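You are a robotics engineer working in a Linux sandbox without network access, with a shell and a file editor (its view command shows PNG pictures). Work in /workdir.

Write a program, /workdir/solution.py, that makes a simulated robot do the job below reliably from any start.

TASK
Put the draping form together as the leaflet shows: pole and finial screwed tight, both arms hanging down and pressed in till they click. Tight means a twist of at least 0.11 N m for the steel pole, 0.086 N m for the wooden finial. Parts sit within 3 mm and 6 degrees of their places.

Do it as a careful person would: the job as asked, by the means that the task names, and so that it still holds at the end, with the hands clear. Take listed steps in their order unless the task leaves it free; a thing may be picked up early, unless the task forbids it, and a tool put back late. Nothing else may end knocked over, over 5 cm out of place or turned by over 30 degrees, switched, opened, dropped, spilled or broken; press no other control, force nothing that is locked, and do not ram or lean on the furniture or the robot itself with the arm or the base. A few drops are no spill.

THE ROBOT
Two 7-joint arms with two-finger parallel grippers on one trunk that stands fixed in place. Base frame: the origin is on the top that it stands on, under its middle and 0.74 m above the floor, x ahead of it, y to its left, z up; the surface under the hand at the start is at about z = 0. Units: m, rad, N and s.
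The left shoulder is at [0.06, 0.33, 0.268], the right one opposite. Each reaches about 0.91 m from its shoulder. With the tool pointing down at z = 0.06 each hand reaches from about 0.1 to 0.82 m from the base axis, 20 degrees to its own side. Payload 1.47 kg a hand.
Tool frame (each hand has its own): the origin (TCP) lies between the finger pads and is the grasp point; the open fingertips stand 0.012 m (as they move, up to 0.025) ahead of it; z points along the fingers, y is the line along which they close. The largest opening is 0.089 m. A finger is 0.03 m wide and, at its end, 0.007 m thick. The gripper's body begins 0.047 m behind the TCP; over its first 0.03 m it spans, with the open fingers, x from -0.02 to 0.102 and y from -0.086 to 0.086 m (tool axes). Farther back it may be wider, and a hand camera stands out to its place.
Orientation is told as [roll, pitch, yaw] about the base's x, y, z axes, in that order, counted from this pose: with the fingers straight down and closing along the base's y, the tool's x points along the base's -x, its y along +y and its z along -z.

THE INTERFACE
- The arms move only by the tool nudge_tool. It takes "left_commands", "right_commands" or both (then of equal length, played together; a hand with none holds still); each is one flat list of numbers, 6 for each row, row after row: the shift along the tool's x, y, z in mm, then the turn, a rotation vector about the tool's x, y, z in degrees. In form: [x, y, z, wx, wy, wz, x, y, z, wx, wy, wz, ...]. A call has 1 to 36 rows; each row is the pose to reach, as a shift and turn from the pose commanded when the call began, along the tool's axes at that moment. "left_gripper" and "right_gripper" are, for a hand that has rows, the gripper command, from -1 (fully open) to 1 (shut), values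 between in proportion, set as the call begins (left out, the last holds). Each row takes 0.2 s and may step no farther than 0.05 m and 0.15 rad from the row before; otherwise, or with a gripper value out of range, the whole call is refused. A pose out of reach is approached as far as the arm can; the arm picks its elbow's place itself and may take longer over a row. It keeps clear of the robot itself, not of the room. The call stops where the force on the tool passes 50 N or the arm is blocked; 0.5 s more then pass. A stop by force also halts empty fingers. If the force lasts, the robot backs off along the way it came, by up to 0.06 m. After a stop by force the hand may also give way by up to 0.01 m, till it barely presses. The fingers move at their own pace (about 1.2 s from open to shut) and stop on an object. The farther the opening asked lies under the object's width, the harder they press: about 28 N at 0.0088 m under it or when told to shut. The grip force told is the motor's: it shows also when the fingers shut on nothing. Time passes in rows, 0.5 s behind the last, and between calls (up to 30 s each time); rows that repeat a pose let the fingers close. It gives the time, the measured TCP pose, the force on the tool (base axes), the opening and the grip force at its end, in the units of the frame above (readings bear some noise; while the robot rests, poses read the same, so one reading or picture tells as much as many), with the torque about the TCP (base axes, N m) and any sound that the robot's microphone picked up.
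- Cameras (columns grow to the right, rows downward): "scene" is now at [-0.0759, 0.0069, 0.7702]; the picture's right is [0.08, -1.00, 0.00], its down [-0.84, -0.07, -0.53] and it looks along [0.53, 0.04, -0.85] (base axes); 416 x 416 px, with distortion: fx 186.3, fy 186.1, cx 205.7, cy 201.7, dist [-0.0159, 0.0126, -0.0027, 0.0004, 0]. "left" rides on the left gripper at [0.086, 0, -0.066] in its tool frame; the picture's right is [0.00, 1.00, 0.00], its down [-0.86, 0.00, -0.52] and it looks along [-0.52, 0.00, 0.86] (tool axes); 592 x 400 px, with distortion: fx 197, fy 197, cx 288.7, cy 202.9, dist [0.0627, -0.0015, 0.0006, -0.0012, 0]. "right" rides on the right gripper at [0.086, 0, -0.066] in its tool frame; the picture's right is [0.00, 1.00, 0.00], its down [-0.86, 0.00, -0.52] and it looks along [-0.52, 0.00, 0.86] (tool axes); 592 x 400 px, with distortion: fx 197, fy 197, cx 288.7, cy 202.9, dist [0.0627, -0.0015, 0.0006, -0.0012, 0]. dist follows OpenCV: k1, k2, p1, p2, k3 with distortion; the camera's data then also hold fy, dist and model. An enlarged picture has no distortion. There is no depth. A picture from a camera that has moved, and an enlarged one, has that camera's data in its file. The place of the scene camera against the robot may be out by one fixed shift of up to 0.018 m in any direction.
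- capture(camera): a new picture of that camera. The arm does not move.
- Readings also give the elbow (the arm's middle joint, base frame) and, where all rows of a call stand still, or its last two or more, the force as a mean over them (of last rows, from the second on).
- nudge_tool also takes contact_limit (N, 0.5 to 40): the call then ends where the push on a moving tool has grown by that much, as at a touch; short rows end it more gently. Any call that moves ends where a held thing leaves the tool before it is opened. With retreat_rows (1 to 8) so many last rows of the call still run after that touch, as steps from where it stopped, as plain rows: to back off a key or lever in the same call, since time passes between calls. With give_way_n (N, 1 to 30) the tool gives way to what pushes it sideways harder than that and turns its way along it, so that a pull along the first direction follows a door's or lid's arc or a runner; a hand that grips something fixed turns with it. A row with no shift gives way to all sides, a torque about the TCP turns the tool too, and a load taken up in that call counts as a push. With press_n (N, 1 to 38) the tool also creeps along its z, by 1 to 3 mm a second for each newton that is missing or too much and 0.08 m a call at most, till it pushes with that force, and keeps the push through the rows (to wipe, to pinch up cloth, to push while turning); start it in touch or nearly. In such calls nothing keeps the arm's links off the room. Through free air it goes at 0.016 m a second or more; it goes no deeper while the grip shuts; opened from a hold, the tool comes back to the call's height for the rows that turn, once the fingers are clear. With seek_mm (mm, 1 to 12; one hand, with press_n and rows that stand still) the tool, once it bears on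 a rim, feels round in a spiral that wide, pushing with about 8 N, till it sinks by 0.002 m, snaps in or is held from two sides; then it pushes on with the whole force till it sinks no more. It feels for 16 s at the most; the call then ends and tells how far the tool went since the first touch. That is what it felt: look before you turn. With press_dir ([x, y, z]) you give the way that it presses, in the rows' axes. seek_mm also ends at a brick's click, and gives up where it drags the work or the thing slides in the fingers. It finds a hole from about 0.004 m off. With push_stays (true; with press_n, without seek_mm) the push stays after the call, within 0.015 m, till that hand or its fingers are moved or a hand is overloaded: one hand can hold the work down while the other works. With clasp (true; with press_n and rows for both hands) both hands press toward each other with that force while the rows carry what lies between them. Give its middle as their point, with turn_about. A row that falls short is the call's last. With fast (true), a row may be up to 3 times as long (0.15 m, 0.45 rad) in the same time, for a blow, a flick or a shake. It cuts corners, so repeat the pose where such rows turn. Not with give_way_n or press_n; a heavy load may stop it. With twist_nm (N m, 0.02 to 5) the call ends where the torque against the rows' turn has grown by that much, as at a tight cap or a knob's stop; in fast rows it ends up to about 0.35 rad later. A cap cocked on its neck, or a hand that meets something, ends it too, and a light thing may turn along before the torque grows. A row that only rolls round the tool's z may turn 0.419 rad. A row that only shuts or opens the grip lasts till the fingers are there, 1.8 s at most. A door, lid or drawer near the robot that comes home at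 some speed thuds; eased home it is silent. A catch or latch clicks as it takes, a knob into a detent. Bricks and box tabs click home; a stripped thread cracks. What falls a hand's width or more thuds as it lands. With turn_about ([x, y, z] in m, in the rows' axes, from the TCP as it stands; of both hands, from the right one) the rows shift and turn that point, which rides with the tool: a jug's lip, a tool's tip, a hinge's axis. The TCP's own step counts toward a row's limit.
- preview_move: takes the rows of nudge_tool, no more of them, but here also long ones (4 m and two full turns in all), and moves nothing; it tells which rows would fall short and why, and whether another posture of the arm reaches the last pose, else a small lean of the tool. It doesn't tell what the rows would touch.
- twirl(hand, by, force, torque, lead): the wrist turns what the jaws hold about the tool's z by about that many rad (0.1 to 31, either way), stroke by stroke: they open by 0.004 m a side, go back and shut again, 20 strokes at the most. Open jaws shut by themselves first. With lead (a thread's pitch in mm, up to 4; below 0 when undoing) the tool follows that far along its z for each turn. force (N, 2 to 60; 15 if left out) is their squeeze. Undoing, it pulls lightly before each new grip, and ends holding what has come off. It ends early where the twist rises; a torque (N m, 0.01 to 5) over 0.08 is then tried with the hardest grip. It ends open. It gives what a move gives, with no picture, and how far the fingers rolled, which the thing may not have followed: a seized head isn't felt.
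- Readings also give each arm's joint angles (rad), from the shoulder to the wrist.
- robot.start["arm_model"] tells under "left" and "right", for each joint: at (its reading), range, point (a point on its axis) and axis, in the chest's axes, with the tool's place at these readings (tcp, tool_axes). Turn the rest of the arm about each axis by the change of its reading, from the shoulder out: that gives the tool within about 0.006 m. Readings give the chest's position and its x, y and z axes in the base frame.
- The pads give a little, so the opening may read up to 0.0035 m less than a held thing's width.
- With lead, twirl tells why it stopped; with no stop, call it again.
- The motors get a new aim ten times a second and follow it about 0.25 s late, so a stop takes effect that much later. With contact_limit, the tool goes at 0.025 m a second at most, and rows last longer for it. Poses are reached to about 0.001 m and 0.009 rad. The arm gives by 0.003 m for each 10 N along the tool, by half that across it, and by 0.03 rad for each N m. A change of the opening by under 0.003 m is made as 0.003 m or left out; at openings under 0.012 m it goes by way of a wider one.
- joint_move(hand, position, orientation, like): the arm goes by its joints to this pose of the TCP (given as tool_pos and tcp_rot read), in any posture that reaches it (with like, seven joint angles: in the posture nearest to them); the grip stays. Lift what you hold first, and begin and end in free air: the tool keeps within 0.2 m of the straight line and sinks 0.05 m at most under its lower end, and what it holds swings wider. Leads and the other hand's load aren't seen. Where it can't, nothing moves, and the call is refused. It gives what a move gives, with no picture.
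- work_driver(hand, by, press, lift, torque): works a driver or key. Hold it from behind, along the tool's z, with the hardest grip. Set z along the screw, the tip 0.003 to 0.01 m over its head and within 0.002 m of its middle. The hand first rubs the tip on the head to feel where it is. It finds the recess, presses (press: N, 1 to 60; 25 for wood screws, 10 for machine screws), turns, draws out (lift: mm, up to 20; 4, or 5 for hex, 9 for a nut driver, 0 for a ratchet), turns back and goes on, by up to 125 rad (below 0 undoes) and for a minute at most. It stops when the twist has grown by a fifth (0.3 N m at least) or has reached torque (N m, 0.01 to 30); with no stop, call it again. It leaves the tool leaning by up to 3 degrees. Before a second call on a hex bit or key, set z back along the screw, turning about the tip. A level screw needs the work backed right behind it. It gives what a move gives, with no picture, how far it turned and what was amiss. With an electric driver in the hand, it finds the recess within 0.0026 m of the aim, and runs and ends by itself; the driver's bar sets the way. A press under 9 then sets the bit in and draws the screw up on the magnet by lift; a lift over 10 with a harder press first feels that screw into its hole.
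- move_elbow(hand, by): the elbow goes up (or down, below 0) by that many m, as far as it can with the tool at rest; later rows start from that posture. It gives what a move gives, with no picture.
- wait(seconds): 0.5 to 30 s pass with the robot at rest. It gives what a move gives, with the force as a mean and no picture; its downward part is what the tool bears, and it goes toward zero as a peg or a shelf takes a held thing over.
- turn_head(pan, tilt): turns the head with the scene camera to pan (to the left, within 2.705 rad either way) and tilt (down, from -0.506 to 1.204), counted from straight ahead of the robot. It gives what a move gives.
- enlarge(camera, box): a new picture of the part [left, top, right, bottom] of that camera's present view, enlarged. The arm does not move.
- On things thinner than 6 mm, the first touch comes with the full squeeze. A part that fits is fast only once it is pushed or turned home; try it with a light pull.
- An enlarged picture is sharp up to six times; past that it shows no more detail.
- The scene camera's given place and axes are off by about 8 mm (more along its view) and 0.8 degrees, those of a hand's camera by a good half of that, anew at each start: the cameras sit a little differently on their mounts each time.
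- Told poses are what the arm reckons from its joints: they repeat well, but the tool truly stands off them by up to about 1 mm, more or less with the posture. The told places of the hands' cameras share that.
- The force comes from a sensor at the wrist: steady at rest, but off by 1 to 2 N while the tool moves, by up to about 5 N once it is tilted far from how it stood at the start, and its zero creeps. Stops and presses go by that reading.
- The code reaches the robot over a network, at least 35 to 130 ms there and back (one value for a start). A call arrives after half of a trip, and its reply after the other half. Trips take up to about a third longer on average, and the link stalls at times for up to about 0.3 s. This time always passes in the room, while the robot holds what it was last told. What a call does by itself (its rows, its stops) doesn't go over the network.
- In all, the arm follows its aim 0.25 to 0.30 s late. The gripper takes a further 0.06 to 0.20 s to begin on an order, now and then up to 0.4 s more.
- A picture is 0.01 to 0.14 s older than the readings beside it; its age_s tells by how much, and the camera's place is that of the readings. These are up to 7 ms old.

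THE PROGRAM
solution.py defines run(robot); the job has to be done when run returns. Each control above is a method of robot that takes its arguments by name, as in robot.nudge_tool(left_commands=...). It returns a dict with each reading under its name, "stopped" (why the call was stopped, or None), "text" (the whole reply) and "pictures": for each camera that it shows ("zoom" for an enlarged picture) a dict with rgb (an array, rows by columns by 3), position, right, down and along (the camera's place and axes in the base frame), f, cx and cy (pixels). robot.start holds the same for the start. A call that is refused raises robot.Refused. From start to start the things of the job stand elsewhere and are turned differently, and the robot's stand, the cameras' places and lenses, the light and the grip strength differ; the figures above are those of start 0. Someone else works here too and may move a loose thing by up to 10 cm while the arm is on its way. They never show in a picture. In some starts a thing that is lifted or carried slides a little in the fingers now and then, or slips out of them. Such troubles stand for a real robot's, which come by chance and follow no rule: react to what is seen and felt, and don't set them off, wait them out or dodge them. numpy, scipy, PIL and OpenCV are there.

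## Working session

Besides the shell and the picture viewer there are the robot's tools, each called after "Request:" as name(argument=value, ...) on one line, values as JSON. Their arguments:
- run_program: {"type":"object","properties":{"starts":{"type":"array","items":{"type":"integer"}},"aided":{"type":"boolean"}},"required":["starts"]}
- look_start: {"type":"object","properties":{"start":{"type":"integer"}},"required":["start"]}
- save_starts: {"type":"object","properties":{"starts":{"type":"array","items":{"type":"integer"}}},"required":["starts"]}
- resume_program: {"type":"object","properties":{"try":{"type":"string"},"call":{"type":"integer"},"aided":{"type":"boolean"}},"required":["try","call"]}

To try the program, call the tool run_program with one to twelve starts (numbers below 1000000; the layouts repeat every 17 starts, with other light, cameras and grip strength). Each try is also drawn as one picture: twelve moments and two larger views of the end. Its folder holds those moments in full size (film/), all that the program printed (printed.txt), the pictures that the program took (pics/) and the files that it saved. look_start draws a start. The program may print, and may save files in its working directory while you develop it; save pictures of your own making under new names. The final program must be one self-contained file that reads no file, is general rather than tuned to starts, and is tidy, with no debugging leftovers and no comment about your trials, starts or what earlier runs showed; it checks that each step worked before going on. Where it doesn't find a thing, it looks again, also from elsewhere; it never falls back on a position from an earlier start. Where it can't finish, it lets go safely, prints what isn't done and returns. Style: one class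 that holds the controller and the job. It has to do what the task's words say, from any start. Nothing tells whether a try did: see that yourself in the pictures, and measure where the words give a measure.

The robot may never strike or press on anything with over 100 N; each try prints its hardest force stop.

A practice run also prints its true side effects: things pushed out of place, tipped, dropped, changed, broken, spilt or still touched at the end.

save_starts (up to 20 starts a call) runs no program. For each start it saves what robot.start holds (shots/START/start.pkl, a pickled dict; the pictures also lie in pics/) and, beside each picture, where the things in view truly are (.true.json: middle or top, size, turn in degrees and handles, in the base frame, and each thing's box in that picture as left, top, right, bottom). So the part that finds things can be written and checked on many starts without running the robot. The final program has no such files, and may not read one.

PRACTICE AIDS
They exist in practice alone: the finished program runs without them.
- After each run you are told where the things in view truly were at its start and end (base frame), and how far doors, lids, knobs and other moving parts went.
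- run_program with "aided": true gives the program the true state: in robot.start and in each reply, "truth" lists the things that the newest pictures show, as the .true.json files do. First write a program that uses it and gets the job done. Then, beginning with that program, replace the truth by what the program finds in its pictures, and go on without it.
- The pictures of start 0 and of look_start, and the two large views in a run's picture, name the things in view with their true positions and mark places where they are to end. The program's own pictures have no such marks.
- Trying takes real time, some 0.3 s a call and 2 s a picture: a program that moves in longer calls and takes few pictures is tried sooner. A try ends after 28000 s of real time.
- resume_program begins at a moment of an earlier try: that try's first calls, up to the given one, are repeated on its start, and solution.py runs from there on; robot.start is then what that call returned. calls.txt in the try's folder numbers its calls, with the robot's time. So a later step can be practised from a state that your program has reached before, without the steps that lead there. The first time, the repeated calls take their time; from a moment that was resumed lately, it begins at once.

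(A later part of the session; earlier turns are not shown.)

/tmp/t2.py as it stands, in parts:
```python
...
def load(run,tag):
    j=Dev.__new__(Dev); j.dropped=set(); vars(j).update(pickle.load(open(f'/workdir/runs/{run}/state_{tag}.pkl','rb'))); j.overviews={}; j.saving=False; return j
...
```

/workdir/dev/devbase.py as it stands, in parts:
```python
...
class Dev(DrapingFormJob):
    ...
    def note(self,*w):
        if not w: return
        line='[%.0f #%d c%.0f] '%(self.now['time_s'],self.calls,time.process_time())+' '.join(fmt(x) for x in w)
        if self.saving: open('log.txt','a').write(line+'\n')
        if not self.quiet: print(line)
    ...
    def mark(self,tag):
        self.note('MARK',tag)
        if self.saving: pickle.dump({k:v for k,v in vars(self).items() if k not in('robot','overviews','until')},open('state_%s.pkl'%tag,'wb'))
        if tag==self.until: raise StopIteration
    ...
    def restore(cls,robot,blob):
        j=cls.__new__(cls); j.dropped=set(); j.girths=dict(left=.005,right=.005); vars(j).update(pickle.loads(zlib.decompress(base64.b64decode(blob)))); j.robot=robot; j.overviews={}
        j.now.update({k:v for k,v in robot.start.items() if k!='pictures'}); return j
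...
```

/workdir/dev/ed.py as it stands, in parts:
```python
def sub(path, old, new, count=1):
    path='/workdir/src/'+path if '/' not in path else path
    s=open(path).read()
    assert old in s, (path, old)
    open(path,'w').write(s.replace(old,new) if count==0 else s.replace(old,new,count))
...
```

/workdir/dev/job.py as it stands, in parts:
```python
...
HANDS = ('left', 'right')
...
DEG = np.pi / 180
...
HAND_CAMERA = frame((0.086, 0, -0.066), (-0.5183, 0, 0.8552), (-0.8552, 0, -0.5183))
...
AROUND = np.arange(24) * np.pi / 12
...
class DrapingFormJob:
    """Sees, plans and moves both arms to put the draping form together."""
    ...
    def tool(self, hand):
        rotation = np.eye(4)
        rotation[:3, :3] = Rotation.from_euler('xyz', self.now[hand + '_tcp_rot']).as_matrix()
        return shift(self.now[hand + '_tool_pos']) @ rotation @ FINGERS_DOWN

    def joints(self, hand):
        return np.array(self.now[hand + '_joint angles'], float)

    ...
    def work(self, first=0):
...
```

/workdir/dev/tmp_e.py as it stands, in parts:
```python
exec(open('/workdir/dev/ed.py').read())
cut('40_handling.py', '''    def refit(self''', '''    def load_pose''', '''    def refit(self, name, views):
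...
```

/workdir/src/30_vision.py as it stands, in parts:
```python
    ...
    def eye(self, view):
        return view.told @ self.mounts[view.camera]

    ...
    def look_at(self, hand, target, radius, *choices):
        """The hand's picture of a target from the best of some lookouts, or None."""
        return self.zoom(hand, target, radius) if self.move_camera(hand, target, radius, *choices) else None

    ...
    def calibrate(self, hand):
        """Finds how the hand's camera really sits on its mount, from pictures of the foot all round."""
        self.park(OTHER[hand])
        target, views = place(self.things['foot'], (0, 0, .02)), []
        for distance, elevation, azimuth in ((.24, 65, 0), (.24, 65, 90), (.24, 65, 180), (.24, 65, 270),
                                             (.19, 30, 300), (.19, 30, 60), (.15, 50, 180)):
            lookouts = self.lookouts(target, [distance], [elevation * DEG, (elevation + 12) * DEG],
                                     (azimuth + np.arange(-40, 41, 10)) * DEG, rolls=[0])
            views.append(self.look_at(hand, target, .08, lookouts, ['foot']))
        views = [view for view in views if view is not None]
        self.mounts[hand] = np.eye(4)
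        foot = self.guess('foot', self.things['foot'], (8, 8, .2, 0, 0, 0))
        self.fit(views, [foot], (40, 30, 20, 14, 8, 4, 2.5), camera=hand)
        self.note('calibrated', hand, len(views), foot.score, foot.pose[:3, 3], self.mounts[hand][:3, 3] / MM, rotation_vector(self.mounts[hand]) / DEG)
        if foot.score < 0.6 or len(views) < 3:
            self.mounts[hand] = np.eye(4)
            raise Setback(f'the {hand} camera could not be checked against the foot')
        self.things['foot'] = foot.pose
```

```bash
cd /workdir && sed -n '/def rate/,$p' src/20_robot*
```

```text
    def rate(self, hand, tracks, situations, tries=14):
        """Finds the best posture for each track, a row of tool poses with one situation for each.

        Gives the postures at the first pose and their costs, which are infinite where no posture can follow."""
        tracks = np.array(tracks)
        best, costs = np.zeros((max(len(tracks), 1), 7)), np.full(max(len(tracks), 1), np.inf)
        if not len(tracks):
            return best, costs
        rooms = np.min([self.hand_room(situation, tracks[:, index]) for index, situation in enumerate(situations)], 0)
        owner = np.flatnonzero(rooms > 0)
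        if not len(owner):
            return best, costs
        tries = max(tries, 3 * tries // len(owner))
        postures, owner = self.seeds(hand, tracks[owner, 0], tries).reshape(-1, 7), np.repeat(owner, tries)
        first, worst = None, np.zeros(len(owner))
        limits = self.arms[hand].limits
        for index, situation in enumerate(situations):
            moved, fine, freedom = self.solve(hand, tracks[owner, index], postures, 15 if index else 40)
            if index:
                fine &= np.abs(moved - postures).max(axis=1) < 0.9
            room = np.full(len(owner), -1.0)
            if fine.any():
                room[fine] = self.room(situation, moved[fine])
            slack = np.minimum(moved - limits[:, 0], limits[:, 1] - moved).min(axis=1)
            worst = np.maximum(worst, 2 * np.maximum(1 - room / 0.03, 0) ** 2 + 6 * np.maximum(0.6 - slack, 0)
                               + 60 * np.maximum(0.07 - freedom, 0) + np.maximum(np.abs(moved[:, 2]) - 1, 0)
                               + 1.5 * (moved[:, 5] < 0))
            keep = (room > 0) & (freedom > 0.02) & ~(situation.tall & (moved[:, 5] < 0.3))
            first = (moved if first is None else first)[keep]
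            postures, owner, worst = moved[keep], owner[keep], worst[keep]
            if not len(owner):
                return best, costs
        total = worst + 0.15 * np.abs(first - self.joints(hand)) @ (1.5, 1.5, 1.5, 1, 1, 1, 0.5)
        for posture in self.shunned[hand]:
            total += 1.5 * (np.abs(postures - posture)[:, :6].max(axis=1) < 0.5)
        for index in np.argsort(-total):
            best[owner[index]], costs[owner[index]] = first[index], total[index]
        return best, costs

    def lean(self, hand, postures):
        """For each posture, the turn that would bring a load upright that must not swing in the fingers."""
        if self.held[hand] is None or self.held[hand][0] not in TOP_HEAVY or self.load_pose(hand)[2, 2] < 0.9:
            return np.zeros((len(postures), 3))
        up = self.links(hand, postures)[:, 8, :3, :3] @ self.held[hand][1][:3, 2]
        return unit(np.cross(up, Z)) * np.arccos(np.clip(up[:, 2:], -1, 1))

    def levelled(self, hand, postures):
        """The nearest postures in which such a load hangs upright."""
        lean = self.lean(hand, postures)
        if not lean.any():
            return postures
        tools = self.links(hand, postures)[:, 8]
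        tools[:, :3, :3] = Rotation.from_rotvec(lean).as_matrix() @ tools[:, :3, :3]
        return self.solve(hand, tools, postures, 6)[0]

    def find_path(self, situation, start, goal):
        """A free way through joint space, as a short list of postures; empty if there is none."""
        weights = np.array([0.7, 0.7, 0.55, 0.55, 0.35, 0.35, 0.15])
        ends = np.minimum(self.room(situation, np.array([start, goal])), 0) - 1e-4
        limits = self.arms[situation.hand].limits + (0.2, -0.2)

        def free_part(first, second):
            count = int(np.linalg.norm((second - first) * weights) / 0.015) + 2
            postures = self.levelled(situation.hand, first + np.linspace(0, 1, count)[1:, None] * (second - first))
            least = sum(end * (np.linalg.norm((postures - posture) * weights, axis=1) < 0.12)
                        for end, posture in zip(ends, (start, goal)))
            blocked = np.flatnonzero((self.room(situation, postures) < least)
                                     | (np.abs(np.diff(postures, axis=0, prepend=[first])).max(axis=1) > 0.5)
                                     | (np.linalg.norm(self.lean(situation.hand, postures), axis=1) > 0.1))
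            return postures[:max(blocked[0] - 1, 0)] if len(blocked) else postures, not len(blocked)

        def trace(tree, index):
            return [] if index < 0 else trace(tree, tree[index][1]) + [tree[index][0]]

        def grow(tree, target, longest):
            lengths = np.linalg.norm((np.array([node for node, _ in tree]) - target) * weights, axis=1)
            near = int(lengths.argmin())
            share = min(1, longest / max(lengths[near], 1e-9))
            postures, whole = free_part(tree[near][0], tree[near][0] + share * (target - tree[near][0]))
            if len(postures):
                tree.append((postures[-1], near))
            return len(postures) > 0, whole and share == 1

        if free_part(start, goal)[1]:
            return [start, goal]
        trees = [(start, -1)], [(goal, -1)]
        for attempt in range(500):
            target = start + self.random.uniform() * (goal - start) + self.random.normal(0, 0.5 + attempt / 200, 7)
            tree, opposite = trees[attempt % 2], trees[1 - attempt % 2]
            if grow(tree, np.clip(target, *limits.T), 0.35)[0] and grow(opposite, tree[-1][0], 9)[1]:
                break
        else:
            return []
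        path = trace(trees[0], len(trees[0]) - 1) + trace(trees[1], len(trees[1]) - 1)[::-1][1:]
        for _ in range(2):
            inner = [first + share * (second - first) for first, second in zip(path, path[1:])
                     for share in (0, 1 / 3, 2 / 3)]
            dense = [path[0], *self.levelled(situation.hand, np.array(inner[1:])), path[-1]]
            path, index = [dense[0]], 0
            while index < len(dense) - 1:
                index = next((far for far in range(len(dense) - 1, index + 1, -1)
                              if free_part(dense[index], dense[far])[1]), index + 1)
                path.append(dense[index])
            path.reverse()
        return path

    def legs(self, hand, first, second):
        """Splits a joint move until the tool stays near the straight line, and its load upright, in each piece."""
        postures = first + np.linspace(0, 1, 13)[:, None] * (second - first)
        points = self.links(hand, postures)[:, 8, :3, 3]
        stray = np.linalg.norm(points - np.linspace(points[0], points[-1], 13), axis=1).max()
        sink = min(points[0, 2], points[-1, 2]) - points[:, 2].min()
        lean = np.linalg.norm(self.lean(hand, postures), axis=1)
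        span = np.abs(second - first).max()
        if span < 0.15 or (stray < 0.1 and sink < 0.025 and span < 1.6 and lean.max() < max(lean[0], lean[-1]) + 0.05):
            return [second]
        middle = self.levelled(hand, postures[6:7])[0]
        return self.legs(hand, first, middle) + self.legs(hand, middle, second)

    def travel(self, hand, posture, goal=None):
        """Takes the arm round all obstacles to a posture; tells whether it got there."""
        for berth, insist in ((0.015, False), (0.04, False), (0.015, True), (0, True), (0, True)):
            situation = self.situation(hand)
            situation.scenery.roundings += berth
            path = self.find_path(situation, self.joints(hand), posture)
            stops = [stop for first, second in zip(path, path[1:]) for stop in self.legs(hand, first, second)]
            if stops and all(self.swing(hand, stop, goal if stop is stops[-1] else None, insist) for stop in stops):
                return True
        return False

    def swing(self, hand, posture, pose, insist):
        """One joint move; tells whether the arm ended as planned. If it is refused, insisting makes it in short rows."""
        pose = self.links(hand, posture[None])[0, 8] if pose is None else pose
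        try:
            reply = self.call('joint_move', hand=hand, position=pose[:3, 3].tolist(), like=posture.tolist(),
                              orientation=roll_pitch_yaw(pose @ FINGERS_DOWN))
        except self.robot.Refused:
            self.note('REFUSED', insist, self.joints(hand), posture)
            stops = np.linspace(self.joints(hand), posture, int(np.abs(posture - self.joints(hand)).max() / 0.15) + 2)[1:]
            return insist and all(self.arrived(hand, stop, self.glide(hand, tool, step=0.03))
                                  for stop, tool in zip(stops, [*self.links(hand, stops)[:-1, 8], pose]))
        self.aim_at(hand, pose)
        return self.arrived(hand, posture, reply)

    def arrived(self, hand, posture, reply):
        """Whether a move through free air has left the whole arm where it was planned to be."""
        self.berths[hand] = self.aims[hand].copy(), self.joints(hand)
        planned, reached = (self.standing_balls(hand, angles)[0] for angles in (posture, None))
        self.note(*(('STRAYED', reply['stopped'], posture, self.joints(hand)) * bool(reply['stopped'] or np.abs(planned - reached).max() > 0.03)))
        if reply['stopped']:
            raise Setback(f'the {hand} arm was stopped on its way')
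        return np.abs(planned - reached).max() < 0.03

    def go_to_best(self, hand, tracks, situations, penalties=0):
        """Travels to the first pose of the cheapest track that can be reached and gives its index, or None."""
        postures, costs = self.rate(hand, tracks, situations, 14 if len(tracks) > 60 else 28)
        costs = costs + penalties
        self.note('  best', hand, len(costs), np.isfinite(costs).sum(), costs.min(), postures[costs.argmin()])
        for index in np.argsort(costs)[:5]:
            if np.isfinite(costs[index]) and self.travel(hand, postures[index], tracks[index][0]):
                return index
        return None

    def track_balls(self, hand, tracks, situations, penalties=0, tries=28):
        """The cost of following the cheapest of the tracks, and the balls of the arm all along it."""
        postures, costs = self.rate(hand, tracks, situations, tries)
        best = np.argmin(costs + penalties)
        if not np.isfinite(costs[best]):
            return np.inf, self.column(hand)
        self.hints[hand] = postures[best]
        postures = self.solve(hand, np.array(tracks[best]), np.tile(postures[best], (len(situations), 1)), 30)[0]
        centres, radii, _ = self.arm_balls(hand, postures, situations[-1].balls)
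        return (costs + penalties)[best], (centres.reshape(-1, 3), np.tile(radii, len(postures)))

    def approach(self, hand, tracks, situations, penalties=0):
        """Like go_to_best, after the other hand has made way."""
        if not len(tracks):
            return None
        for situation in situations:
            situation.other = self.column(OTHER[hand])
        cost, balls = self.track_balls(hand, tracks, situations, penalties)
        if not np.isfinite(cost):
            return None
        self.park(OTHER[hand], balls)
        for situation in situations:
            situation.other = self.standing_balls(OTHER[hand])
        return self.go_to_best(hand, tracks, situations, penalties)
```

```bash
cd /workdir && cat > dev/t31.py <<'EOF'
exec(open('/workdir/dev/ed.py').read())
sub('30_vision.py','''        """Finds how the hand's camera really sits on its mount, from pictures of the foot all round."""
''','''        """Finds how the hand's camera really sits on its mount, from pictures of the foot all round.

        Where the hand reaches too few of the wanted places, it looks from others that are as unlike as can be."""
''')
sub('30_vision.py','''        views = [view for view in views if view is not None]
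        self.mounts[hand] = np.eye(4)
''','''        views = [view for view in views if view is not None]
        lookouts = self.lookouts(target, (.18, .24, .32, .42), np.array([30, 45, 60, 75]) * DEG, AROUND)
        eyes = lookouts @ HAND_CAMERA
        for _ in range(5 - len(views)):
            cosines = [((eyes * view.told)[:, :3, :3].sum(axis=(1, 2)) - 1) / 2 for view in views]
            penalties = 12 * np.linalg.norm(eyes[:, :3, 3] - target, axis=1) + sum(8 * np.maximum(cosines, 0) ** 6)
            view = self.look_at(hand, target, .08, lookouts, ['foot'], penalties)
            views += [view] * (view is not None)
        self.mounts[hand] = np.eye(4)
''')
sub('30_vision.py','if foot.score < 0.6 or len(views) < 3:','if foot.score < 0.6 or len(views) < 2:')
EOF
python3 - < dev/t31.py; sed -n '/def fit/,/def best_fit/p' src/30_vision*
cat > dev/mk8.py <<'EOF'
exec(open('dev/off.py').read())
st=pickle.load(open('shots/131/start.pkl','rb'))
k=DrapingFormJob(SimpleNamespace(start=st))
d={a:b for a,b in vars(k).items() if a not in('robot','overviews')}
for p in d['lenses'].values(): p['rgb']=np.zeros_like(p['rgb'])
pickle.dump(d,open('/tmp/st131.pkl','wb'))
print(sum(8*np.maximum([],0)**6))
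EOF
cat > dev/x8.py <<'EOF'
def run(robot):
    j=Dev.restore(robot,STATE); j.cap=6; j.berths={h:(j.tool(h),j.joints(h)) for h in HANDS}; j.aims={h:j.tool(h) for h in HANDS}
    j.quiet=True
    try: j.work()
    except Exception: j.note(traceback.format_exc()); print(traceback.format_exc()[-900:]); j.mark('crash')
EOF
python3 dev/build.py dev/devbase.py dev/e8.py; python3 - < dev/mk8.py; python3 dev/build.py dev/devbase.py /tmp/st131.pkl dev/x8.py
```

```text
    def fit(self, views, guesses, reaches=(14, 8, 4, 2.5), camera=None):
        """Moves the guesses, and the named camera on its mount, until their outlines lie on the pictures' edges.

        Each guess gets its new pose and, as its score, the share of its outline that has an edge under it;
        worst is that share in the picture that agrees least."""
        spread = np.concatenate([guess.spread for guess in guesses]
                                + [np.repeat((5 * MM, 0.6 * DEG), 3) * (camera is not None)])
        free = np.flatnonzero(spread > 0)
        state = np.zeros(len(free))
        screens = [self.screens(view, [name for guess in guesses for name in guess.names]) for view in views]

        def unpack(state):
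            full = np.zeros(len(spread))
            full[free] = state * spread[free]
            moves = [shift(move[:3]) @ turn(move[3:]) for move in full.reshape(-1, 6)]
            poses = [guess.pivot @ move @ inverse(guess.pivot) @ guess.pose for guess, move in zip(guesses, moves)]
            inward = [inverse(self.eye(view) @ moves[-1] if view.camera == camera else self.eye(view)) for view in views]
            return poses, moves[-1], [[eye @ (view.tools[guess.hand] @ pose if guess.hand else pose)
                                       for guess, pose in zip(guesses, poses)] for view, eye in zip(views, inward)]

        def misses(state):
            seen = unpack(state)[2]
            return np.concatenate([(self.pixels(views[v].lens, place(seen[v][g], points)) * normals).sum(axis=1) - goal
                                   for v, g, points, normals, goal in marks])

        for reach in reaches:
            marks, weights = [], []
            for v, (view, poses) in enumerate(zip(views, unpack(state)[2])):
                bodies = [place(pose, guess.skin.triangles) for guess, pose in zip(guesses, poses)]
                for g, guess in enumerate(guesses):
                    others = bodies[:g] + bodies[g + 1:] + screens[v]
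                    edge, share, normals = self.outline(view, guess.skin, poses[g], others)
                    if len(edge):
                        ends = guess.skin.edges[edge]
                        points = ends[:, 0] + share[:, None] * (ends[:, 1] - ends[:, 0])
                        spots = self.pixels(view.lens, place(poses[g], points))
                        offset, weight = self.find_edges(view, spots, normals, reach)
                        marks.append((v, g, points, normals, (spots * normals).sum(axis=1) + offset))
                        weights.append(weight)
            if not marks:
                return
            weights = np.concatenate(weights)
            for _ in range(4):
                miss = misses(state)
                jacobian = np.array([misses(state + 1e-3 * step) - miss for step in np.eye(len(free))]).T / 1e-3
                trust = 0.2 * weights / (1 + (miss / (0.3 * reach)) ** 2) ** 2
                state -= np.linalg.solve(jacobian.T @ (trust[:, None] * jacobian) + np.eye(len(free)),
                                         jacobian.T @ (trust * miss) + state)
        hits = np.split(weights * (np.abs(misses(state)) < 1.5), np.cumsum([len(mark[2]) for mark in marks])[:-1])
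        poses, mount, _ = unpack(state)
        for g, guess in enumerate(guesses):
            own = [part for part, mark in zip(hits, marks) if mark[1] == g]
            guess.pose, guess.count = poses[g], sum(map(len, own))
            guess.score = sum(map(np.sum, own)) / max(guess.count, 1)
            guess.worst = min([part.mean() for part in own if len(part) > 20], default=guess.score)
        if camera is not None:
            self.mounts[camera] = self.mounts[camera] @ mount

    def best_fit(self, views, guesses, reaches=(20, 14, 8, 4, 2.5)):
0
```

Request:
resume_program(try="068_start131", call=63)

```text
start 131: the program ran to its end; ended at 1902 s after 1028 calls; force stops 0; side effects: none; picture: runs/070_start131/film.png
truly, at the start (base frame, m): cast iron foot middle [0.168, 0.111, 0.022], turned -85.0 degrees; ring pincushion middle [0.393, 0.217, 0.012], turned -101.0 degrees; skirt cage middle [0.448, 0.41, 0.039], turned -103.0 degrees; linen torso middle [0.437, -0.048, 0.131], turned 126.0 degrees; neck plate middle [0.233, -0.023, 0.005], turned 19.0 degrees; steel pole middle [0.272, 0.369, 0.119], turned -113.0 degrees; wooden finial middle [0.308, 0.223, 0.015], turned -8.0 degrees; padded arm middle [0.203, -0.209, 0.016], turned 87.0 degrees; padded arm middle [0.258, -0.169, 0.016], turned 73.0 degrees; peg block middle [0.26, 0.341, 0.015], turned -113.0 degrees; draping form leaflet middle [0.69, 0.29, 0.133], turned -117.0 degrees
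truly, at the end (base frame, m): cast iron foot middle [0.146, 0.164, 0.022], turned -87.0 degrees; ring pincushion middle [0.146, 0.165, 0.058], turned -36.0 degrees; skirt cage middle [0.146, 0.164, 0.132], turned 2.0 degrees; linen torso middle [0.145, 0.165, 0.302], turned -138.0 degrees; neck plate middle [0.145, 0.165, 0.42], turned -3.0 degrees; steel pole middle [0.146, 0.164, 0.133], turned -37.0 degrees; wooden finial middle [0.145, 0.166, 0.445], turned 112.0 degrees; padded arm middle [0.089, 0.115, 0.28], turned -48.0 degrees; padded arm middle [0.203, 0.213, 0.28], turned 132.0 degrees
the torso: the torso cannot be lined up with the form
the torso: the torso did not go down on to its seat
the finial: the finial is not where it was
the second arm: the arm 2 is out of reach
the second arm: the arm 2 slipped out of the fingers
The draping form is put together.
```

```bash
cd /workdir && ls runs | tail -8 && grep -n "calibrated\|SETBACK\|MARK step\|collar\|STRAYED\|REFUSED" runs/070_start131/log.txt | cut -c1-260
```

```text
066_start126
067_start125
068_start128
068_start129
068_start130
068_start131
068_start132
070_start131
25:[195 #57 c15] calibrated left 7 0.8636 [0.1455 0.1654 0.0001] [-2.19 6.03 -4.84] [0.0081 -0.1704 -0.2029]
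37:[237 #86 c19] calibrated right 5 0.8968 [0.1464 0.1652 -0.0001] [1.17 -0.57 3.94] [-0.3234 -0.1091 0.1862]
48:[237 #86 c28] MARK step0
96:[333 #151 c45] MARK step1
129:[553 #236 c54] MARK step2
134:[594 #269 c58] collar [0 0 0.1255 0.1652 0.1033 0.0595 0.0347 0.04 0.1657 0.2303 0.2207] 0.0827 [0.6 -0.2 -0.2]
135:[595 #270 c58] MARK step3
165:[686 #326 c79] MARK step4
191:[748 #371 c91] MARK step5
194:[750 #377 c93] MARK step6
217:[795 #412 c104] SETBACK the torso the torso cannot be lined up with the form 
220:[802 #414 c104] STRAYED None [0.33 0.05 -0.30 1.24 0.35 2.29 0.68] [-0.03 0.04 0.08 1.24 0.34 2.29 0.70]
235:[852 #462 c108] SETBACK the torso the torso did not go down on to its seat 
265:[929 #520 c123] MARK step7
285:[981 #565 c130] MARK step8
298:[1005 #585 c135] SETBACK the finial the finial is not where it was 
349:[1379 #697 c146] MARK step9
414:[1559 #820 c187] MARK step10
429:[1625 #847 c213] SETBACK the second arm the arm 2 is out of reach 
451:[1701 #886 c239] SETBACK the second arm the arm 2 slipped out of the fingers 
504:[1846 #991 c269] MARK step11
515:[1896 #1026 c281] MARK step12
```

```bash
cd /workdir && cat src/40_handling*
```

```text
    # ---- Taking and setting down ----

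    def holder(self, name):
        return next((hand for hand in HANDS if self.held[hand] and self.held[hand][0] == name), None)

    def park(self, hand, avoid=None):
        """Takes a hand up to its own side, clear of any balls to avoid; a load is kept as level as it is."""
        spots = np.array([(.2, .56, .5), (.27, .5, .5), (.33, .42, .52), (.3, .33, .56), (.05, .64, .5), (-.12, .6, .5)])
        spots[:, 1] *= np.sign(self.arms[hand].points[0, 1])
        situation = self.situation(hand)
        if avoid is not None:
            situation.other = np.vstack([situation.other[0], avoid[0]]), np.r_[situation.other[1], avoid[1] + 0.01]
        if (np.linalg.norm(self.tool(hand)[:3, 3] - spots, axis=1).min() > 0.01
                or self.room(situation, self.joints(hand)[None])[0] < -0.005):
            attitude = shift(-self.tool(hand)[:3, 3]) @ self.tool(hand) if self.held[hand] else FINGERS_DOWN
            tracks = [[shift(spot) @ turn(Z * angle) @ attitude] for spot in spots for angle in AROUND[::3]]
            index = self.go_to_best(hand, tracks, [situation], np.repeat(np.arange(len(spots)), 8))
            if index is None and avoid is not None:
                self.park(hand)

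    def descents(self, hand, tools, top, touching, **changes):
        """Tracks that come straight down to these tool poses from a height, and their situations."""
        heights = np.linspace(top, 0, int(top / 0.05) + 2)
        close = self.situation(hand, touching=(*touching, 'table'), **changes)
        return (np.array([[shift(0, 0, height) @ tool for height in heights] for tool in tools]),
                [self.situation(hand, **changes)] + [close] * (len(heights) - 1))

    def pick_plan(self, hand, name, grip, **changes):
        tracks, situations = self.descents(hand, self.things[name] @ grip.tools, self.lift(name), [name],
                                           opening=grip.width + PLAY, load=None, **changes)
        return (np.concatenate([tracks] + [move @ tracks[:, -1:] for move in grip.moves], axis=1),
                situations + situations[-1:] * len(grip.moves))

    def lift(self, name):
        """How far a thing has to be lifted to come free; a cage that has fallen round the pole has to clear its tip."""
        round_pole = name == 'cage' and np.linalg.norm((self.things[name] - self.things['foot'])[:2, 3]) < 0.065
        return 0.25 if round_pole else 0.075

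    def pick_options(self, name, grips, **changes):
        """The hands and grips that can take a thing, each with its cost, the cheapest first."""
        options = [(grip.penalty + self.rate(hand, *self.pick_plan(hand, name, grip, other=None, **changes))[1].min(),
                    hand, grip) for hand in HANDS for grip in grips]
        return sorted((option for option in options if np.isfinite(option[0])), key=lambda option: option[0])

    def seat(self, name):
        """Where a part of the stack belongs."""
        base, height, _ = SEATS[name]
        return self.things[base] @ shift(0, 0, height)

    def seat_plan(self, hand, name, hold, turns=AROUND, **changes):
        """Tracks that lower a part, held at the pose hold in the tool frame, onto its seat."""
        tools = [self.seat(name) @ turn(Z * angle) @ inverse(hold) for angle in turns]
        top = SEATS[name][2] + (0.09 if name == 'cage' else 0.035)
        return self.descents(hand, tools, top, self.form, load=(name, hold), things={name: None}, **changes)

    def choose_grip(self, name, grips, onward):
        """The hand and the grip that can best take a thing and go on by the plan that onward makes for them, or None."""
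        best, choice = np.inf, None
        for cost, hand, grip in self.pick_options(name, grips)[:24]:
            if cost < best - 0.5:
                plan = onward(hand, inverse(grip.tools[0]), opening=grip.width + PLAY, other=None)
                cost += self.rate(hand, *plan)[1].min()
                self.note('  option', name, hand, cost)
                if cost < best:
                    best, choice = cost, (hand, grip)
        return choice

    def bed(self, name, height=None):
        """A pose for grips that goes with a loose thing, but not with a roll or spin that makes no difference."""
        pose = self.things[name] @ LIMB if name.startswith('arm') else self.things[name]
        if height is None and abs(pose[2, 2]) > 0.9:
            return shift(pose[:3, 3]) if name == 'torso' else pose
        height = height or (TIPPING[name][0] if name in TIPPING else -0.075)
        return shift(place(pose, height * Z)) @ turn(Z * bearing(pose[:3, 2]))

    def straddle(self, hand, name, grip):
        """Puts the open fingers round a thing, after a last look at it."""
        self.set_opening(hand, grip.width + PLAY)
        index = self.approach(hand, *self.pick_plan(hand, name, grip))
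        if index is None:
            raise Setback(f'the {name} is out of reach')
        views, grasp = [], inverse(self.bed(name)) @ self.things[name] @ grip.tools[index]
        for height in (0.075, 0.035):
            self.glide(hand, shift(0, 0, height) @ self.bed(name) @ grasp, rest=1)
            views.append(self.zoom(hand, place(self.things[name], self.kind(name).points), 0.014))
            if not self.refit(name, views):
                raise Setback(f'the {name} is not where it was')
        goal = self.bed(name) @ grasp
        self.glide(hand, shift(0, 0, 0.03) @ goal)
        self.glide(hand, goal, step=0.005, rest=1, contact_limit=5)
        if self.tool(hand)[2, 3] > goal[2, 3] + 0.002:
            self.shunned[hand].append(self.joints(hand))
            raise Setback(f'the fingers were held up on their way to the {name}')
        self.steer(hand, (0, 0, 0), goal[:3, 3], 0.8 * MM)

    def clasp(self, hand, name, pose, width, excess=0.0055):
        """Shuts the fingers on a thing of about this width, which then is the hand's load."""
        self.set_opening(hand, 0)
        self.note('closed', name, self.opening(hand), self.now[hand + '_finger_force'], self.force(hand))
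        if not -0.0055 < self.opening(hand) - width < excess:
            raise Setback(f'the fingers did not close on the {name} as they should')
        self.held[hand], self.girths[hand] = (name, inverse(self.tool(hand)) @ pose), self.opening(hand)

    def take(self, hand, name, grip):
        lift = self.lift(name)
        self.straddle(hand, name, grip)
        self.clasp(hand, name, self.things[name], grip.width)
        self.things[name] = None
        self.slide(hand, lift * Z, step=0.01, rest=1)
        self.look_at_load(hand, self.misreadings(hand) if name.startswith('arm') else [])

    def refit(self, name, views):
        """Corrects a thing's pose by close pictures; tells whether they show it there.

        They may show it a little too large or too small, as the camera's distance is the least well known."""
        spread = {'finial': (5, 5, 1, 3, 3, 8), 'pole': (5, 5, 1, 0, 0, 2)}.get(
            name, (5, 5, .2, 0, 0, 4 * (self.kind(name).period > 0)))
        pose = self.things[name]
        guess = self.loose_guess(name, pose) if name.startswith('arm') else self.guess(name, pose, spread)
        guess = self.polish(views, guess)
        self.note('close look', name, guess.score, guess.worst, guess.count, (guess.pose - self.things[name])[:3, 3] / MM)
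        pose = guess.pose
        if guess.worst <= 0.42:
            guess.spread[2] = 4 * MM
            self.fit(views, [guess])
            self.note('freer look', name, guess.score, guess.worst, guess.count, (guess.pose - pose)[:3, 3] / MM)
        found = guess.worst > 0.42 and np.linalg.norm((guess.pose - pose)[:3, 3]) < 0.008
        if found:
            self.things[name] = pose
        return found

    def load_pose(self, hand):
        return self.tool(hand) @ self.held[hand][1]

    def load_guess(self, hand, hold=None):
        """A guess for a load; it is free in the ways in which it can shift between the pads."""
        name, hold = self.held[hand][0], self.held[hand][1] if hold is None else hold
        if name.startswith('arm'):
            along = place(inverse(hold @ LIMB), (0, 0, .012))[2]
            return self.guess(name, hold, (1.5, 1, 1.5, 1.5, 1.5, 5), hand=hand, pivot=hold @ LIMB @ shift(0, 0, along))
        if name == 'finial':
            return self.guess(name, hold, (1.5, .5, 1.5, 5, 2, 0), hand=hand,
                              pivot=frame(place(hold, .023 * Z), hold[:3, 2], Y))
        return self.guess(name, hold, (2, .7, 2, .5, 2, .5), hand=hand, pivot=shift(0, 0, .012))

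    def slips(self, hand, slides, swings):
        """Guesses for a load that has slid down by these ways and swung between the pads by these angles."""
        name, hold = self.held[hand]
        pivot, down = self.load_guess(hand).pivot, unit(-self.tool(hand)[2, :3] * (1, 0, 1))
        axis, swivels = Y @ pivot[:3, :3], (0, -12, 12) if name == 'finial' else [0]
        return [self.load_guess(hand, shift(down * slide) @ pivot @ turn(axis * swing * DEG) @ turn(X * swivel * DEG)
                                @ inverse(pivot) @ hold) for slide in slides for swing in swings for swivel in swivels]

    def misreadings(self, hand):
        """Guesses for an arm that the jaws have drawn to their middle, whichever way round and up it really lay."""
        limb = self.held[hand][1] @ LIMB
        limb = frame(limb[:3, 3] * (1, 0, 1), limb[:3, 2] * (1, 0, 1), limb[:3, 1])
        guesses = [self.load_guess(hand, limb @ end @ turn(Z * roll) @ inverse(LIMB))
                   for end in (np.eye(4), shift(0, 0, -.153) @ turn(X * np.pi)) for roll in AROUND[::2]]
        for guess in guesses[1:]:
            guess.credit = 0.75
        return guesses

    def look_at_load(self, hand, rivals=()):
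        """Measures how the load sits in the fingers, where it may have slid or swung; gives the picture."""
        name = self.held[hand][0]
        kind = self.kind(name)
        view = self.zoom(hand, place(self.load_pose(hand), kind.points), 0.014)
        load = self.best_fit([view], [*self.slips(hand, (0, .004), [0]), *rivals])
        if load.score < (0.8 if name == 'finial' else 0.6):
            wide = self.zoom(hand, place(self.load_pose(hand), kind.points), 0.014 + 0.5 * kind.radius)
            rival = self.best_fit([wide], self.slips(hand, (0, .008), range(-48, 49, 8 if kind.radius > 0.04 else 16)))
            self.fit([self.zoom(hand, place(self.tool(hand) @ rival.pose, kind.points), 0.014)], [rival])
            load = rival if rival.score > load.score + 0.08 else load
        self.note('load', name, load.score, load.count, (load.pose - self.held[hand][1])[:3, 3] / MM, rotation_vector(load.pose @ inverse(self.held[hand][1])) / DEG)
        if load.score < 0.3:
            raise Setback(f'the {name} cannot be seen in the fingers')
        self.held[hand] = name, load.pose
        return view

    def form_guess(self, spread):
        """All that is put together so far, as one thing to be fitted."""
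        return self.joint_guess({name: self.things[name] for name in self.form}, spread)

    def move_form(self, foot):
        change = foot @ inverse(self.things['foot'])
        self.things.update({name: change @ self.things[name] for name in self.form})

    def form_points(self):
        return np.concatenate([place(self.things[name], self.kind(name).points) for name in self.form])

    def look_at_form(self, hand):
        form = self.track([self.zoom(hand, self.form_points())], self.form_guess((4, 4, .2, 0, 0, 0)))
        self.note('form', form.score, form.count, (form.pose - self.things['foot'])[:3, 3] / MM)
        if form.score < 0.45:
            raise Setback('the form is not where it was')
        self.move_form(form.pose)

    def line_up(self, hand, views):
        """Measures the load and what it goes on in the same pictures."""
        name = self.held[hand][0]
        on_torso = 'torso' in self.form
        load = self.load_guess(hand)
        base = self.upper_guess((1, 1, .5, 1, 1, 3)) if on_torso else self.form_guess((1.5, 1.5, .3, 0, 0, 0))
        base = self.track(views[:1], base)
        self.fit(views, [load, base], (20, 14, 8, 4, 2.5))
        self.note('line up', name, load.score, load.count, (load.pose - self.held[hand][1])[:3, 3] / MM, base.score, base.count, (base.pose - self.things[base.names[0]])[:3, 3] / MM)
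        if base.score < 0.42 or load.score < 0.3:
            raise Setback(f'the {name} cannot be lined up with the form')
        self.held[hand] = name, load.pose
        (self.move_upper if on_torso else self.move_form)(base.pose)

    def gap(self, hand):
        """How high the load is over its seat."""
        return self.load_pose(hand)[2, 3] - self.seat(self.held[hand][0])[2, 3]

    def mouth(self, hand):
        """The point of the load that meets the pole or the stud first, in the load's own frame."""
        return Z * (0.062 if self.held[hand][0] == 'cage' else 0)

    def upright(self, hand, spot):
        """The tool's pose that has the load standing upright at a spot."""
        return frame(spot, Z, self.load_pose(hand)[:3, 1]) @ inverse(self.held[hand][1])

    def hover(self, hand, height, aside=np.zeros(3)):
        """Brings the load upright over its seat, at this height."""
        name, hold = self.held[hand]
        target = place(self.seat(name), height * Z) + aside
        self.glide(hand, self.upright(hand, target), step=0.01, rest=1)
        self.steer(hand, place(hold, self.mouth(hand)), target + self.mouth(hand))

    def lower(self, hand, height, aside):
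        """Lowers the load along its seat's axis to this height over the seat; tells whether it was held up."""
        name, mouth = self.held[hand][0], self.mouth(hand)
        way = place(self.seat(name), mouth + height * Z) + aside - place(self.load_pose(hand), mouth)
        way[:2] *= 0.7
        stopped = self.slide(hand, way, step=0.003, rest=2, contact_limit=7)['stopped']
        return bool(stopped) or self.gap(hand) > height + 0.0015

    def feel_down(self, hand, low, play):
        """Lowers the load to within the play of a height. It eases away from what presses on it sideways,
        and where it is held up it sees whether the load has slid in the fingers, and tries a little to each side."""
        unloaded, aside, centre, misses, looked = self.force(hand), np.zeros(3), np.zeros(3), 0, False
        phase, deepest = self.random.uniform(0, 2 * np.pi), self.gap(hand)
        for _ in range(30):
            height = max(self.gap(hand) - 0.02, low)
            held_up = self.lower(hand, height, aside)
            push = (self.force(hand) - unloaded) * (1, 1, 0)
            self.note('lowered', self.held[hand][0], held_up, self.gap(hand) / MM, self.force(hand) - unloaded, aside[:2] / MM, (self.load_pose(hand) - self.seat(self.held[hand][0]))[:2, 3] / MM)
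            if held_up and not looked and 0 < self.gap(hand) - low - play < 0.004:
                self.look_at_load(hand)
                looked = True
            if self.gap(hand) < low + play and (held_up or height == low):
                return
            if self.gap(hand) < deepest - 0.004:
                deepest, centre, misses = self.gap(hand), aside, 0
            if np.linalg.norm(push) > 1.5:
                aside = np.clip(aside + unit(push) * (0.3 + 0.15 * np.linalg.norm(push)) * MM, -5 * MM, 5 * MM)
            elif held_up and misses < 6:
                aside, misses = centre + 2.2 * MM * heading(phase + AROUND[[0, 12, 4, 16, 8, 20]][misses]), misses + 1
                self.slide(hand, 2 * MM * Z)
                self.hover(hand, self.gap(hand), aside)
            elif held_up:
                break
        raise Setback(f'the {self.held[hand][0]} did not go down on to its seat')

    def let_go(self, hand, rise):
        name = self.held[hand][0]
        self.things[name], self.held[hand] = self.load_pose(hand), None
        self.set_opening(hand, self.opening(hand) + PLAY + 0.002)
        self.slide(hand, rise * Z, rest=1)

    def resting(self, name, pose, spot):
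        """The thing turned as in this pose, lying on the table with its middle over a spot."""
        kind = self.kind(name)
        return shift(*(spot[:2] - place(pose, kind.middle)[:2]), -place(pose, kind.points)[:, 2].min()) @ pose

    def fallen(self, name, pose):
        """Where to look first for a thing that was lost at this pose."""
        kind = self.kind(name)
        rest = max(kind.rests, key=lambda rest: rest[2, :3] @ pose[2, :3])
        return self.resting(name, turn(Z * (bearing(pose[:3, 0]) - bearing(rest[:3, 0]))) @ rest, place(pose, kind.middle))

    def free_spots(self, name, start, count=6):
        """Places on the table with much room round them, also once the form stands; the nearer to the start the better."""
        spots = np.array([(x, y, 0.02) for x in np.arange(.18, .62, .03) for y in np.arange(-.42, .43, .03)])
        scenery = self.scenery({name: None, 'outline': self.things['foot']})
        tall = self.distances(spots + 0.12 * Z, scenery)[:, scenery.names != 'table'].min(axis=1)
        low = self.distances(spots, scenery)[:, scenery.names != 'table'].min(axis=1)
        bases = np.min([np.linalg.norm((spots - arm.points[0])[:, :2], axis=1) for arm in self.arms.values()], axis=0)
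        ways = np.linalg.norm((spots - start)[:, :2], axis=1)
        merit = np.minimum(low, 0.12) + np.minimum(tall, 0.16) + np.minimum(bases, 0.3) - 0.1 * ways
        merit -= 0.5 * np.maximum(np.linalg.norm(spots - self.things['foot'][:3, 3], axis=1) - 0.27, 0)
        merit[(low < 0.045) | (ways < 0.06) | ~self.on_table(spots, 0.14)] = -np.inf
        chosen = []
        while len(chosen) < count and np.isfinite(merit.max()):
            chosen.append(spots[merit.argmax()])
            merit[np.linalg.norm(spots - chosen[-1], axis=1) < 0.09] = -np.inf
        return chosen

    @staticmethod
    def above_table(tool, width):
        """Whether the corners of the pads stay off the table."""
        corners = [(x, y * (width / 2 + 0.007), fingertip_reach(width)) for x in (-.015, .015) for y in (-1, 1)]
        return place(tool, corners)[:, 2].min() > 1.4 * MM

    def landing_plan(self, hand, name, hold, rests, spots, **changes):
        """Tracks that set a load down on one of the spots, in one of the attitudes of rests."""
        if not self.kind(name).period:
            hold = frame(hold[:3, 3], hold[:3, 2], Y)
        rests = [rest for rest in rests
                 if self.above_table(self.resting(name, rest, Z) @ inverse(hold), changes['opening'])]
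        tools = [self.resting(name, turn(Z * angle) @ rest, spot) @ inverse(hold)
                 for rest in rests for spot in spots for angle in AROUND[::2]]
        tracks, situations = self.descents(hand, tools, 0.06, [], load=(name, hold), things={name: None}, **changes)
        return tracks.reshape(-1, len(situations), 4, 4), situations

    def put_down(self, hand, rests):
        """Sets the load down on a free spot, in one of the attitudes of rests; the more upright the better."""
        name, hold = self.held[hand]
        tracks, situations = self.landing_plan(hand, name, hold, rests, self.free_spots(name, self.load_pose(hand)[:3, 3]),
                                               opening=self.opening(hand) + PLAY)
        index = self.approach(hand, tracks, situations, 4 * np.arccos(np.clip(tracks[:, -1, 2] @ hold[:, 2], -1, 1)))
        if index is None:
            raise Setback(f'no place was found for the {name}')
        self.glide(hand, shift(0, 0, 0.02) @ tracks[index][-1], rest=1)
        self.land(hand)

    def land(self, hand):
        """Lowers a load that hangs just over the table till it rests, and lets it go."""
        name = self.held[hand][0]
        kind = self.kind(name)
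        self.look_at_load(hand)
        if self.load_pose(hand)[2, 2] > 0.9:
            self.glide(hand, self.upright(hand, self.load_pose(hand)[:3, 3]), rest=1)
        self.slide(hand, -Z * (place(self.load_pose(hand), kind.points)[:, 2].min() + 0.5 * MM),
                   step=0.003, rest=1, contact_limit=4)
        self.note('set down', name, place(self.load_pose(hand), kind.points)[:, 2].min() / MM, self.force(hand), self.load_pose(hand)[:3, 2])
        self.let_go(hand, 0.06)
        if not self.refit(name, [self.zoom(hand, place(self.things[name], kind.points), 0.014)]):
            self.inspect(name)

    def unload(self, hand):
        """Lowers a load whose seat in the fingers is in doubt till it touches the table, and lets it go there."""
        name = self.held[hand][0]
        tools = [shift(*spot[:2], fingertip_reach(0) + 0.002) @ turn(Z * angle) @ FINGERS_DOWN
                 for spot in self.free_spots(name, self.tool(hand)[:3, 3]) for angle in AROUND[::2]]
        tracks, situations = self.descents(hand, tools, 2 * self.kind(name).radius + 0.02, [], load=None)
        index = self.approach(hand, tracks, situations)
        if index is None:
            raise Setback(f'no place was found for the {name}')
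        self.glide(hand, tools[index], step=0.005, contact_limit=4)
        self.note('unloaded', name, self.tool(hand)[:3, 3], self.force(hand))
        self.let_go(hand, 0.075)
        self.things[name] = self.fallen(name, self.things[name])
        self.dropped.add(name)

    def relocate(self, name, grips, rests):
        """Moves a thing to a free spot, into one of the attitudes of rests; tells whether any of the grips allowed that."""
        spots = self.free_spots(name, self.things[name][:3, 3])
        lying = self.resting(name, self.things[name], Z)
        choice = self.choose_grip(
            name, [grip for grip in grips if self.above_table(lying @ grip.tools[0], grip.width)],
            lambda hand, hold, **changes: self.landing_plan(hand, name, hold, rests, spots, **changes))
        if choice is not None:
            self.take(choice[0], name, choice[1])
            self.put_down(choice[0], rests)
        return choice is not None

    def side_grips(self, name, leans, change=0, where=None, moves=()):
        """Grips across a part that lies on its side, for a hand that then tips it up by the change, in degrees."""
        pose, (height, width, depth) = self.things[name], where or TIPPING[name]
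        ends_low = abs(change - angle_between(pose[:3, 2], Z) / DEG) > 15
        grips = []
        for lean in leans:
            aside = np.clip((abs(lean) - abs(lean - change) * ends_low) / 50, -1, 1) * 0.006
            penalty = abs(lean - change / 2 * (name == 'finial')) / 30
            grips += [grip(0, width, depth, side * (lean + 1e-3), offset, [np.pi * (side < 0)],
                           penalty + 150 * abs(offset - aside), at=inverse(pose) @ self.bed(name, height), moves=moves)
                      for side in (1, -1) for offset in (aside, -0.01, 0.01)]
        return grips

    def way_out(self, name, length):
        """The shift of this length that best takes a part into the open; a round one on its side has to roll."""
        pose = self.things[name]
        axis = (pose @ LIMB if name.startswith('arm') else pose)[:3, 2]
        angles = AROUND if abs(axis[2]) > 0.9 or name == 'torso' else bearing(axis) + AROUND[[6, 18]]
        ways = length * np.array([heading(angle) for angle in angles])
        points = place(pose, self.kind(name).samples) + (ways[:, None] * np.array([.25, .5, 1])[:, None])[:, :, None]
        rooms = np.min([self.distances(points, self.scenery({name: None}))[..., :-1].min(axis=-1)]
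                       + [np.linalg.norm((points - arm.points[0])[..., :2], axis=-1) / 2 - 0.05
                          for arm in self.arms.values()], axis=0)
        return ways[np.log(np.clip(rooms + 0.015, 0.001, 0.14)).sum(axis=(1, 2)).argmax()]

    def rake_out(self, name):
        """Straddles a part above its middle, clear of what lies beside it, and rakes it across the table into the open."""
        way = self.way_out(name, 0.07 if name == 'torso' else 0.04)
        straddling = (.095, .077, -.008) if name == 'torso' else (*TIPPING[name][:2], -.0035)
        for _, hand, grip in self.pick_options(name, self.side_grips(name, [0], where=straddling, moves=[shift(way)]))[:1]:
            self.straddle(hand, name, grip)
            self.slide(hand, way, step=0.005, rest=3, contact_limit=10 if name == 'torso' else 5)
            self.slide(hand, 0.075 * Z, rest=1)
            self.things[name] = shift(0.8 * way) @ self.things[name]
            self.inspect(name)
            return True
        return self.draw_out(name)

    def draw_out(self, name):
        """Sets the shut fingertips on a low part that they cannot get round, and draws it some way into the open."""
        points, way = place(self.things[name], self.kind(name).points), self.way_out(name, 0.028)
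        middle = self.bed(name)[:3, 3] if name.startswith('arm') else place(self.things[name], self.kind(name).middle)
        tools = grip(0.008, 0, 0, turns=bearing(way) + AROUND[::12], at=shift(middle)).tools
        for hand in sorted(HANDS, key=lambda hand: np.linalg.norm(self.arms[hand].points[0] - middle)):
            if points[:, 2].max() < 0.045 and self.held[hand] is None:
                self.set_opening(hand, 0)
                index = self.approach(hand, *self.descents(hand, tools, 0.08, [name, *THINGS]))
                if index is not None:
                    self.glide(hand, shift(0, 0, 0.03) @ tools[index], rest=1)
                    self.slide(hand, -0.039 * Z, step=0.003, contact_limit=3)
                    self.note('touch', self.tool(hand)[2, 3] - fingertip_reach(0), middle, self.force(hand))
                    self.slide(hand, way, step=0.002, press_n=5)
                    self.note('drawn', self.tool(hand)[2, 3] - fingertip_reach(0), self.force(hand))
                    self.slide(hand, 0.075 * Z, rest=1)
                    self.things[name] = shift(0.6 * way) @ self.things[name]
                    self.inspect(name)
                    return True
        return False

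    def raise_torso(self):
        """Swings the lying torso up by its neck, its base resting on the table; tells whether that could be done."""
        lying, grips = self.things['torso'], []
        hinge = unit(np.cross(lying[:3, 2], Z)) * angle_between(lying[:3, 2], Z)
        for end in (0.04, 0.12, 0.2):
            poses = [self.resting('torso', turn(share * hinge) @ lying, place(lying, Z * (0.13 + share * (end - 0.13))))
                     for share in np.linspace(0, 1, 9)[1:]]
            moves = [pose @ inverse(lying) for pose in poses + [shift(0, 0, 0.015) @ poses[-1]]]
            grips += self.side_grips('torso', range(15, 80, 15), 90, moves=moves)
        for _, hand, grip in self.pick_options('torso', grips)[:1]:
            self.straddle(hand, 'torso', grip)
            self.clasp(hand, 'torso', self.things['torso'], grip.width)
            self.things['torso'], start = None, self.aims[hand]
            for move in grip.moves:
                self.glide(hand, move @ start, step=0.01)
                self.note('raising', self.force(hand), self.opening(hand))
            self.rest(hand)
            self.land(hand)
            return True
        return False

    def turn_over(self, name):
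        """Picks up a disc that lies upside down and passes it to the other hand, which sets it down the right way up.

        Tells whether a hand could get at it."""
        picking, taking = TURNOVERS[name]
        for _, giver, _ in self.pick_options(name, [picking])[:1]:
            self.take(giver, name, picking)
            hold = self.held[giver][1]
            self.held[giver] = name, frame(hold[:3, 3], hold[:3, 2], Y)
            self.hand_over(giver, taking)
            self.put_down(OTHER[giver], tipped(0))
            return True
        return False

    def stand_up(self, name):
        """Tips a part that lies on its side upright, in as many regrasps as that takes; tells whether it stands."""
        tilts = [angle_between(rest[:3, 2], Z) / DEG for rest in self.kind(name).rests]
        for _ in range(6):
            tilt = angle_between(self.things[name][:3, 2], Z) / DEG
            self.note('tilt', name, tilt)
            if tilt < 15 or name not in TIPPING:
                break
            if name == 'torso':
                if not (self.raise_torso() or self.rake_out(name)):
                    break
                continue
            if tilt > 165 and name in TURNOVERS:
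                if not (self.turn_over(name) or self.draw_out(name)):
                    break
                continue
            goal, now = max(other for other in tilts if other < tilt - 15), min(tilts, key=lambda other: abs(other - tilt))
            if not (self.relocate(name, self.side_grips(name, range(0, 61, 10), tilt - goal),
                                  tipped(goal, -goal)[:1 + (goal > 0)])
                    or self.relocate(name, self.side_grips(name, range(-45, 46, 15)), tipped(now, -now))
                    or self.rake_out(name)):
                break
        return self.things[name][2, 2] > 0.96
```

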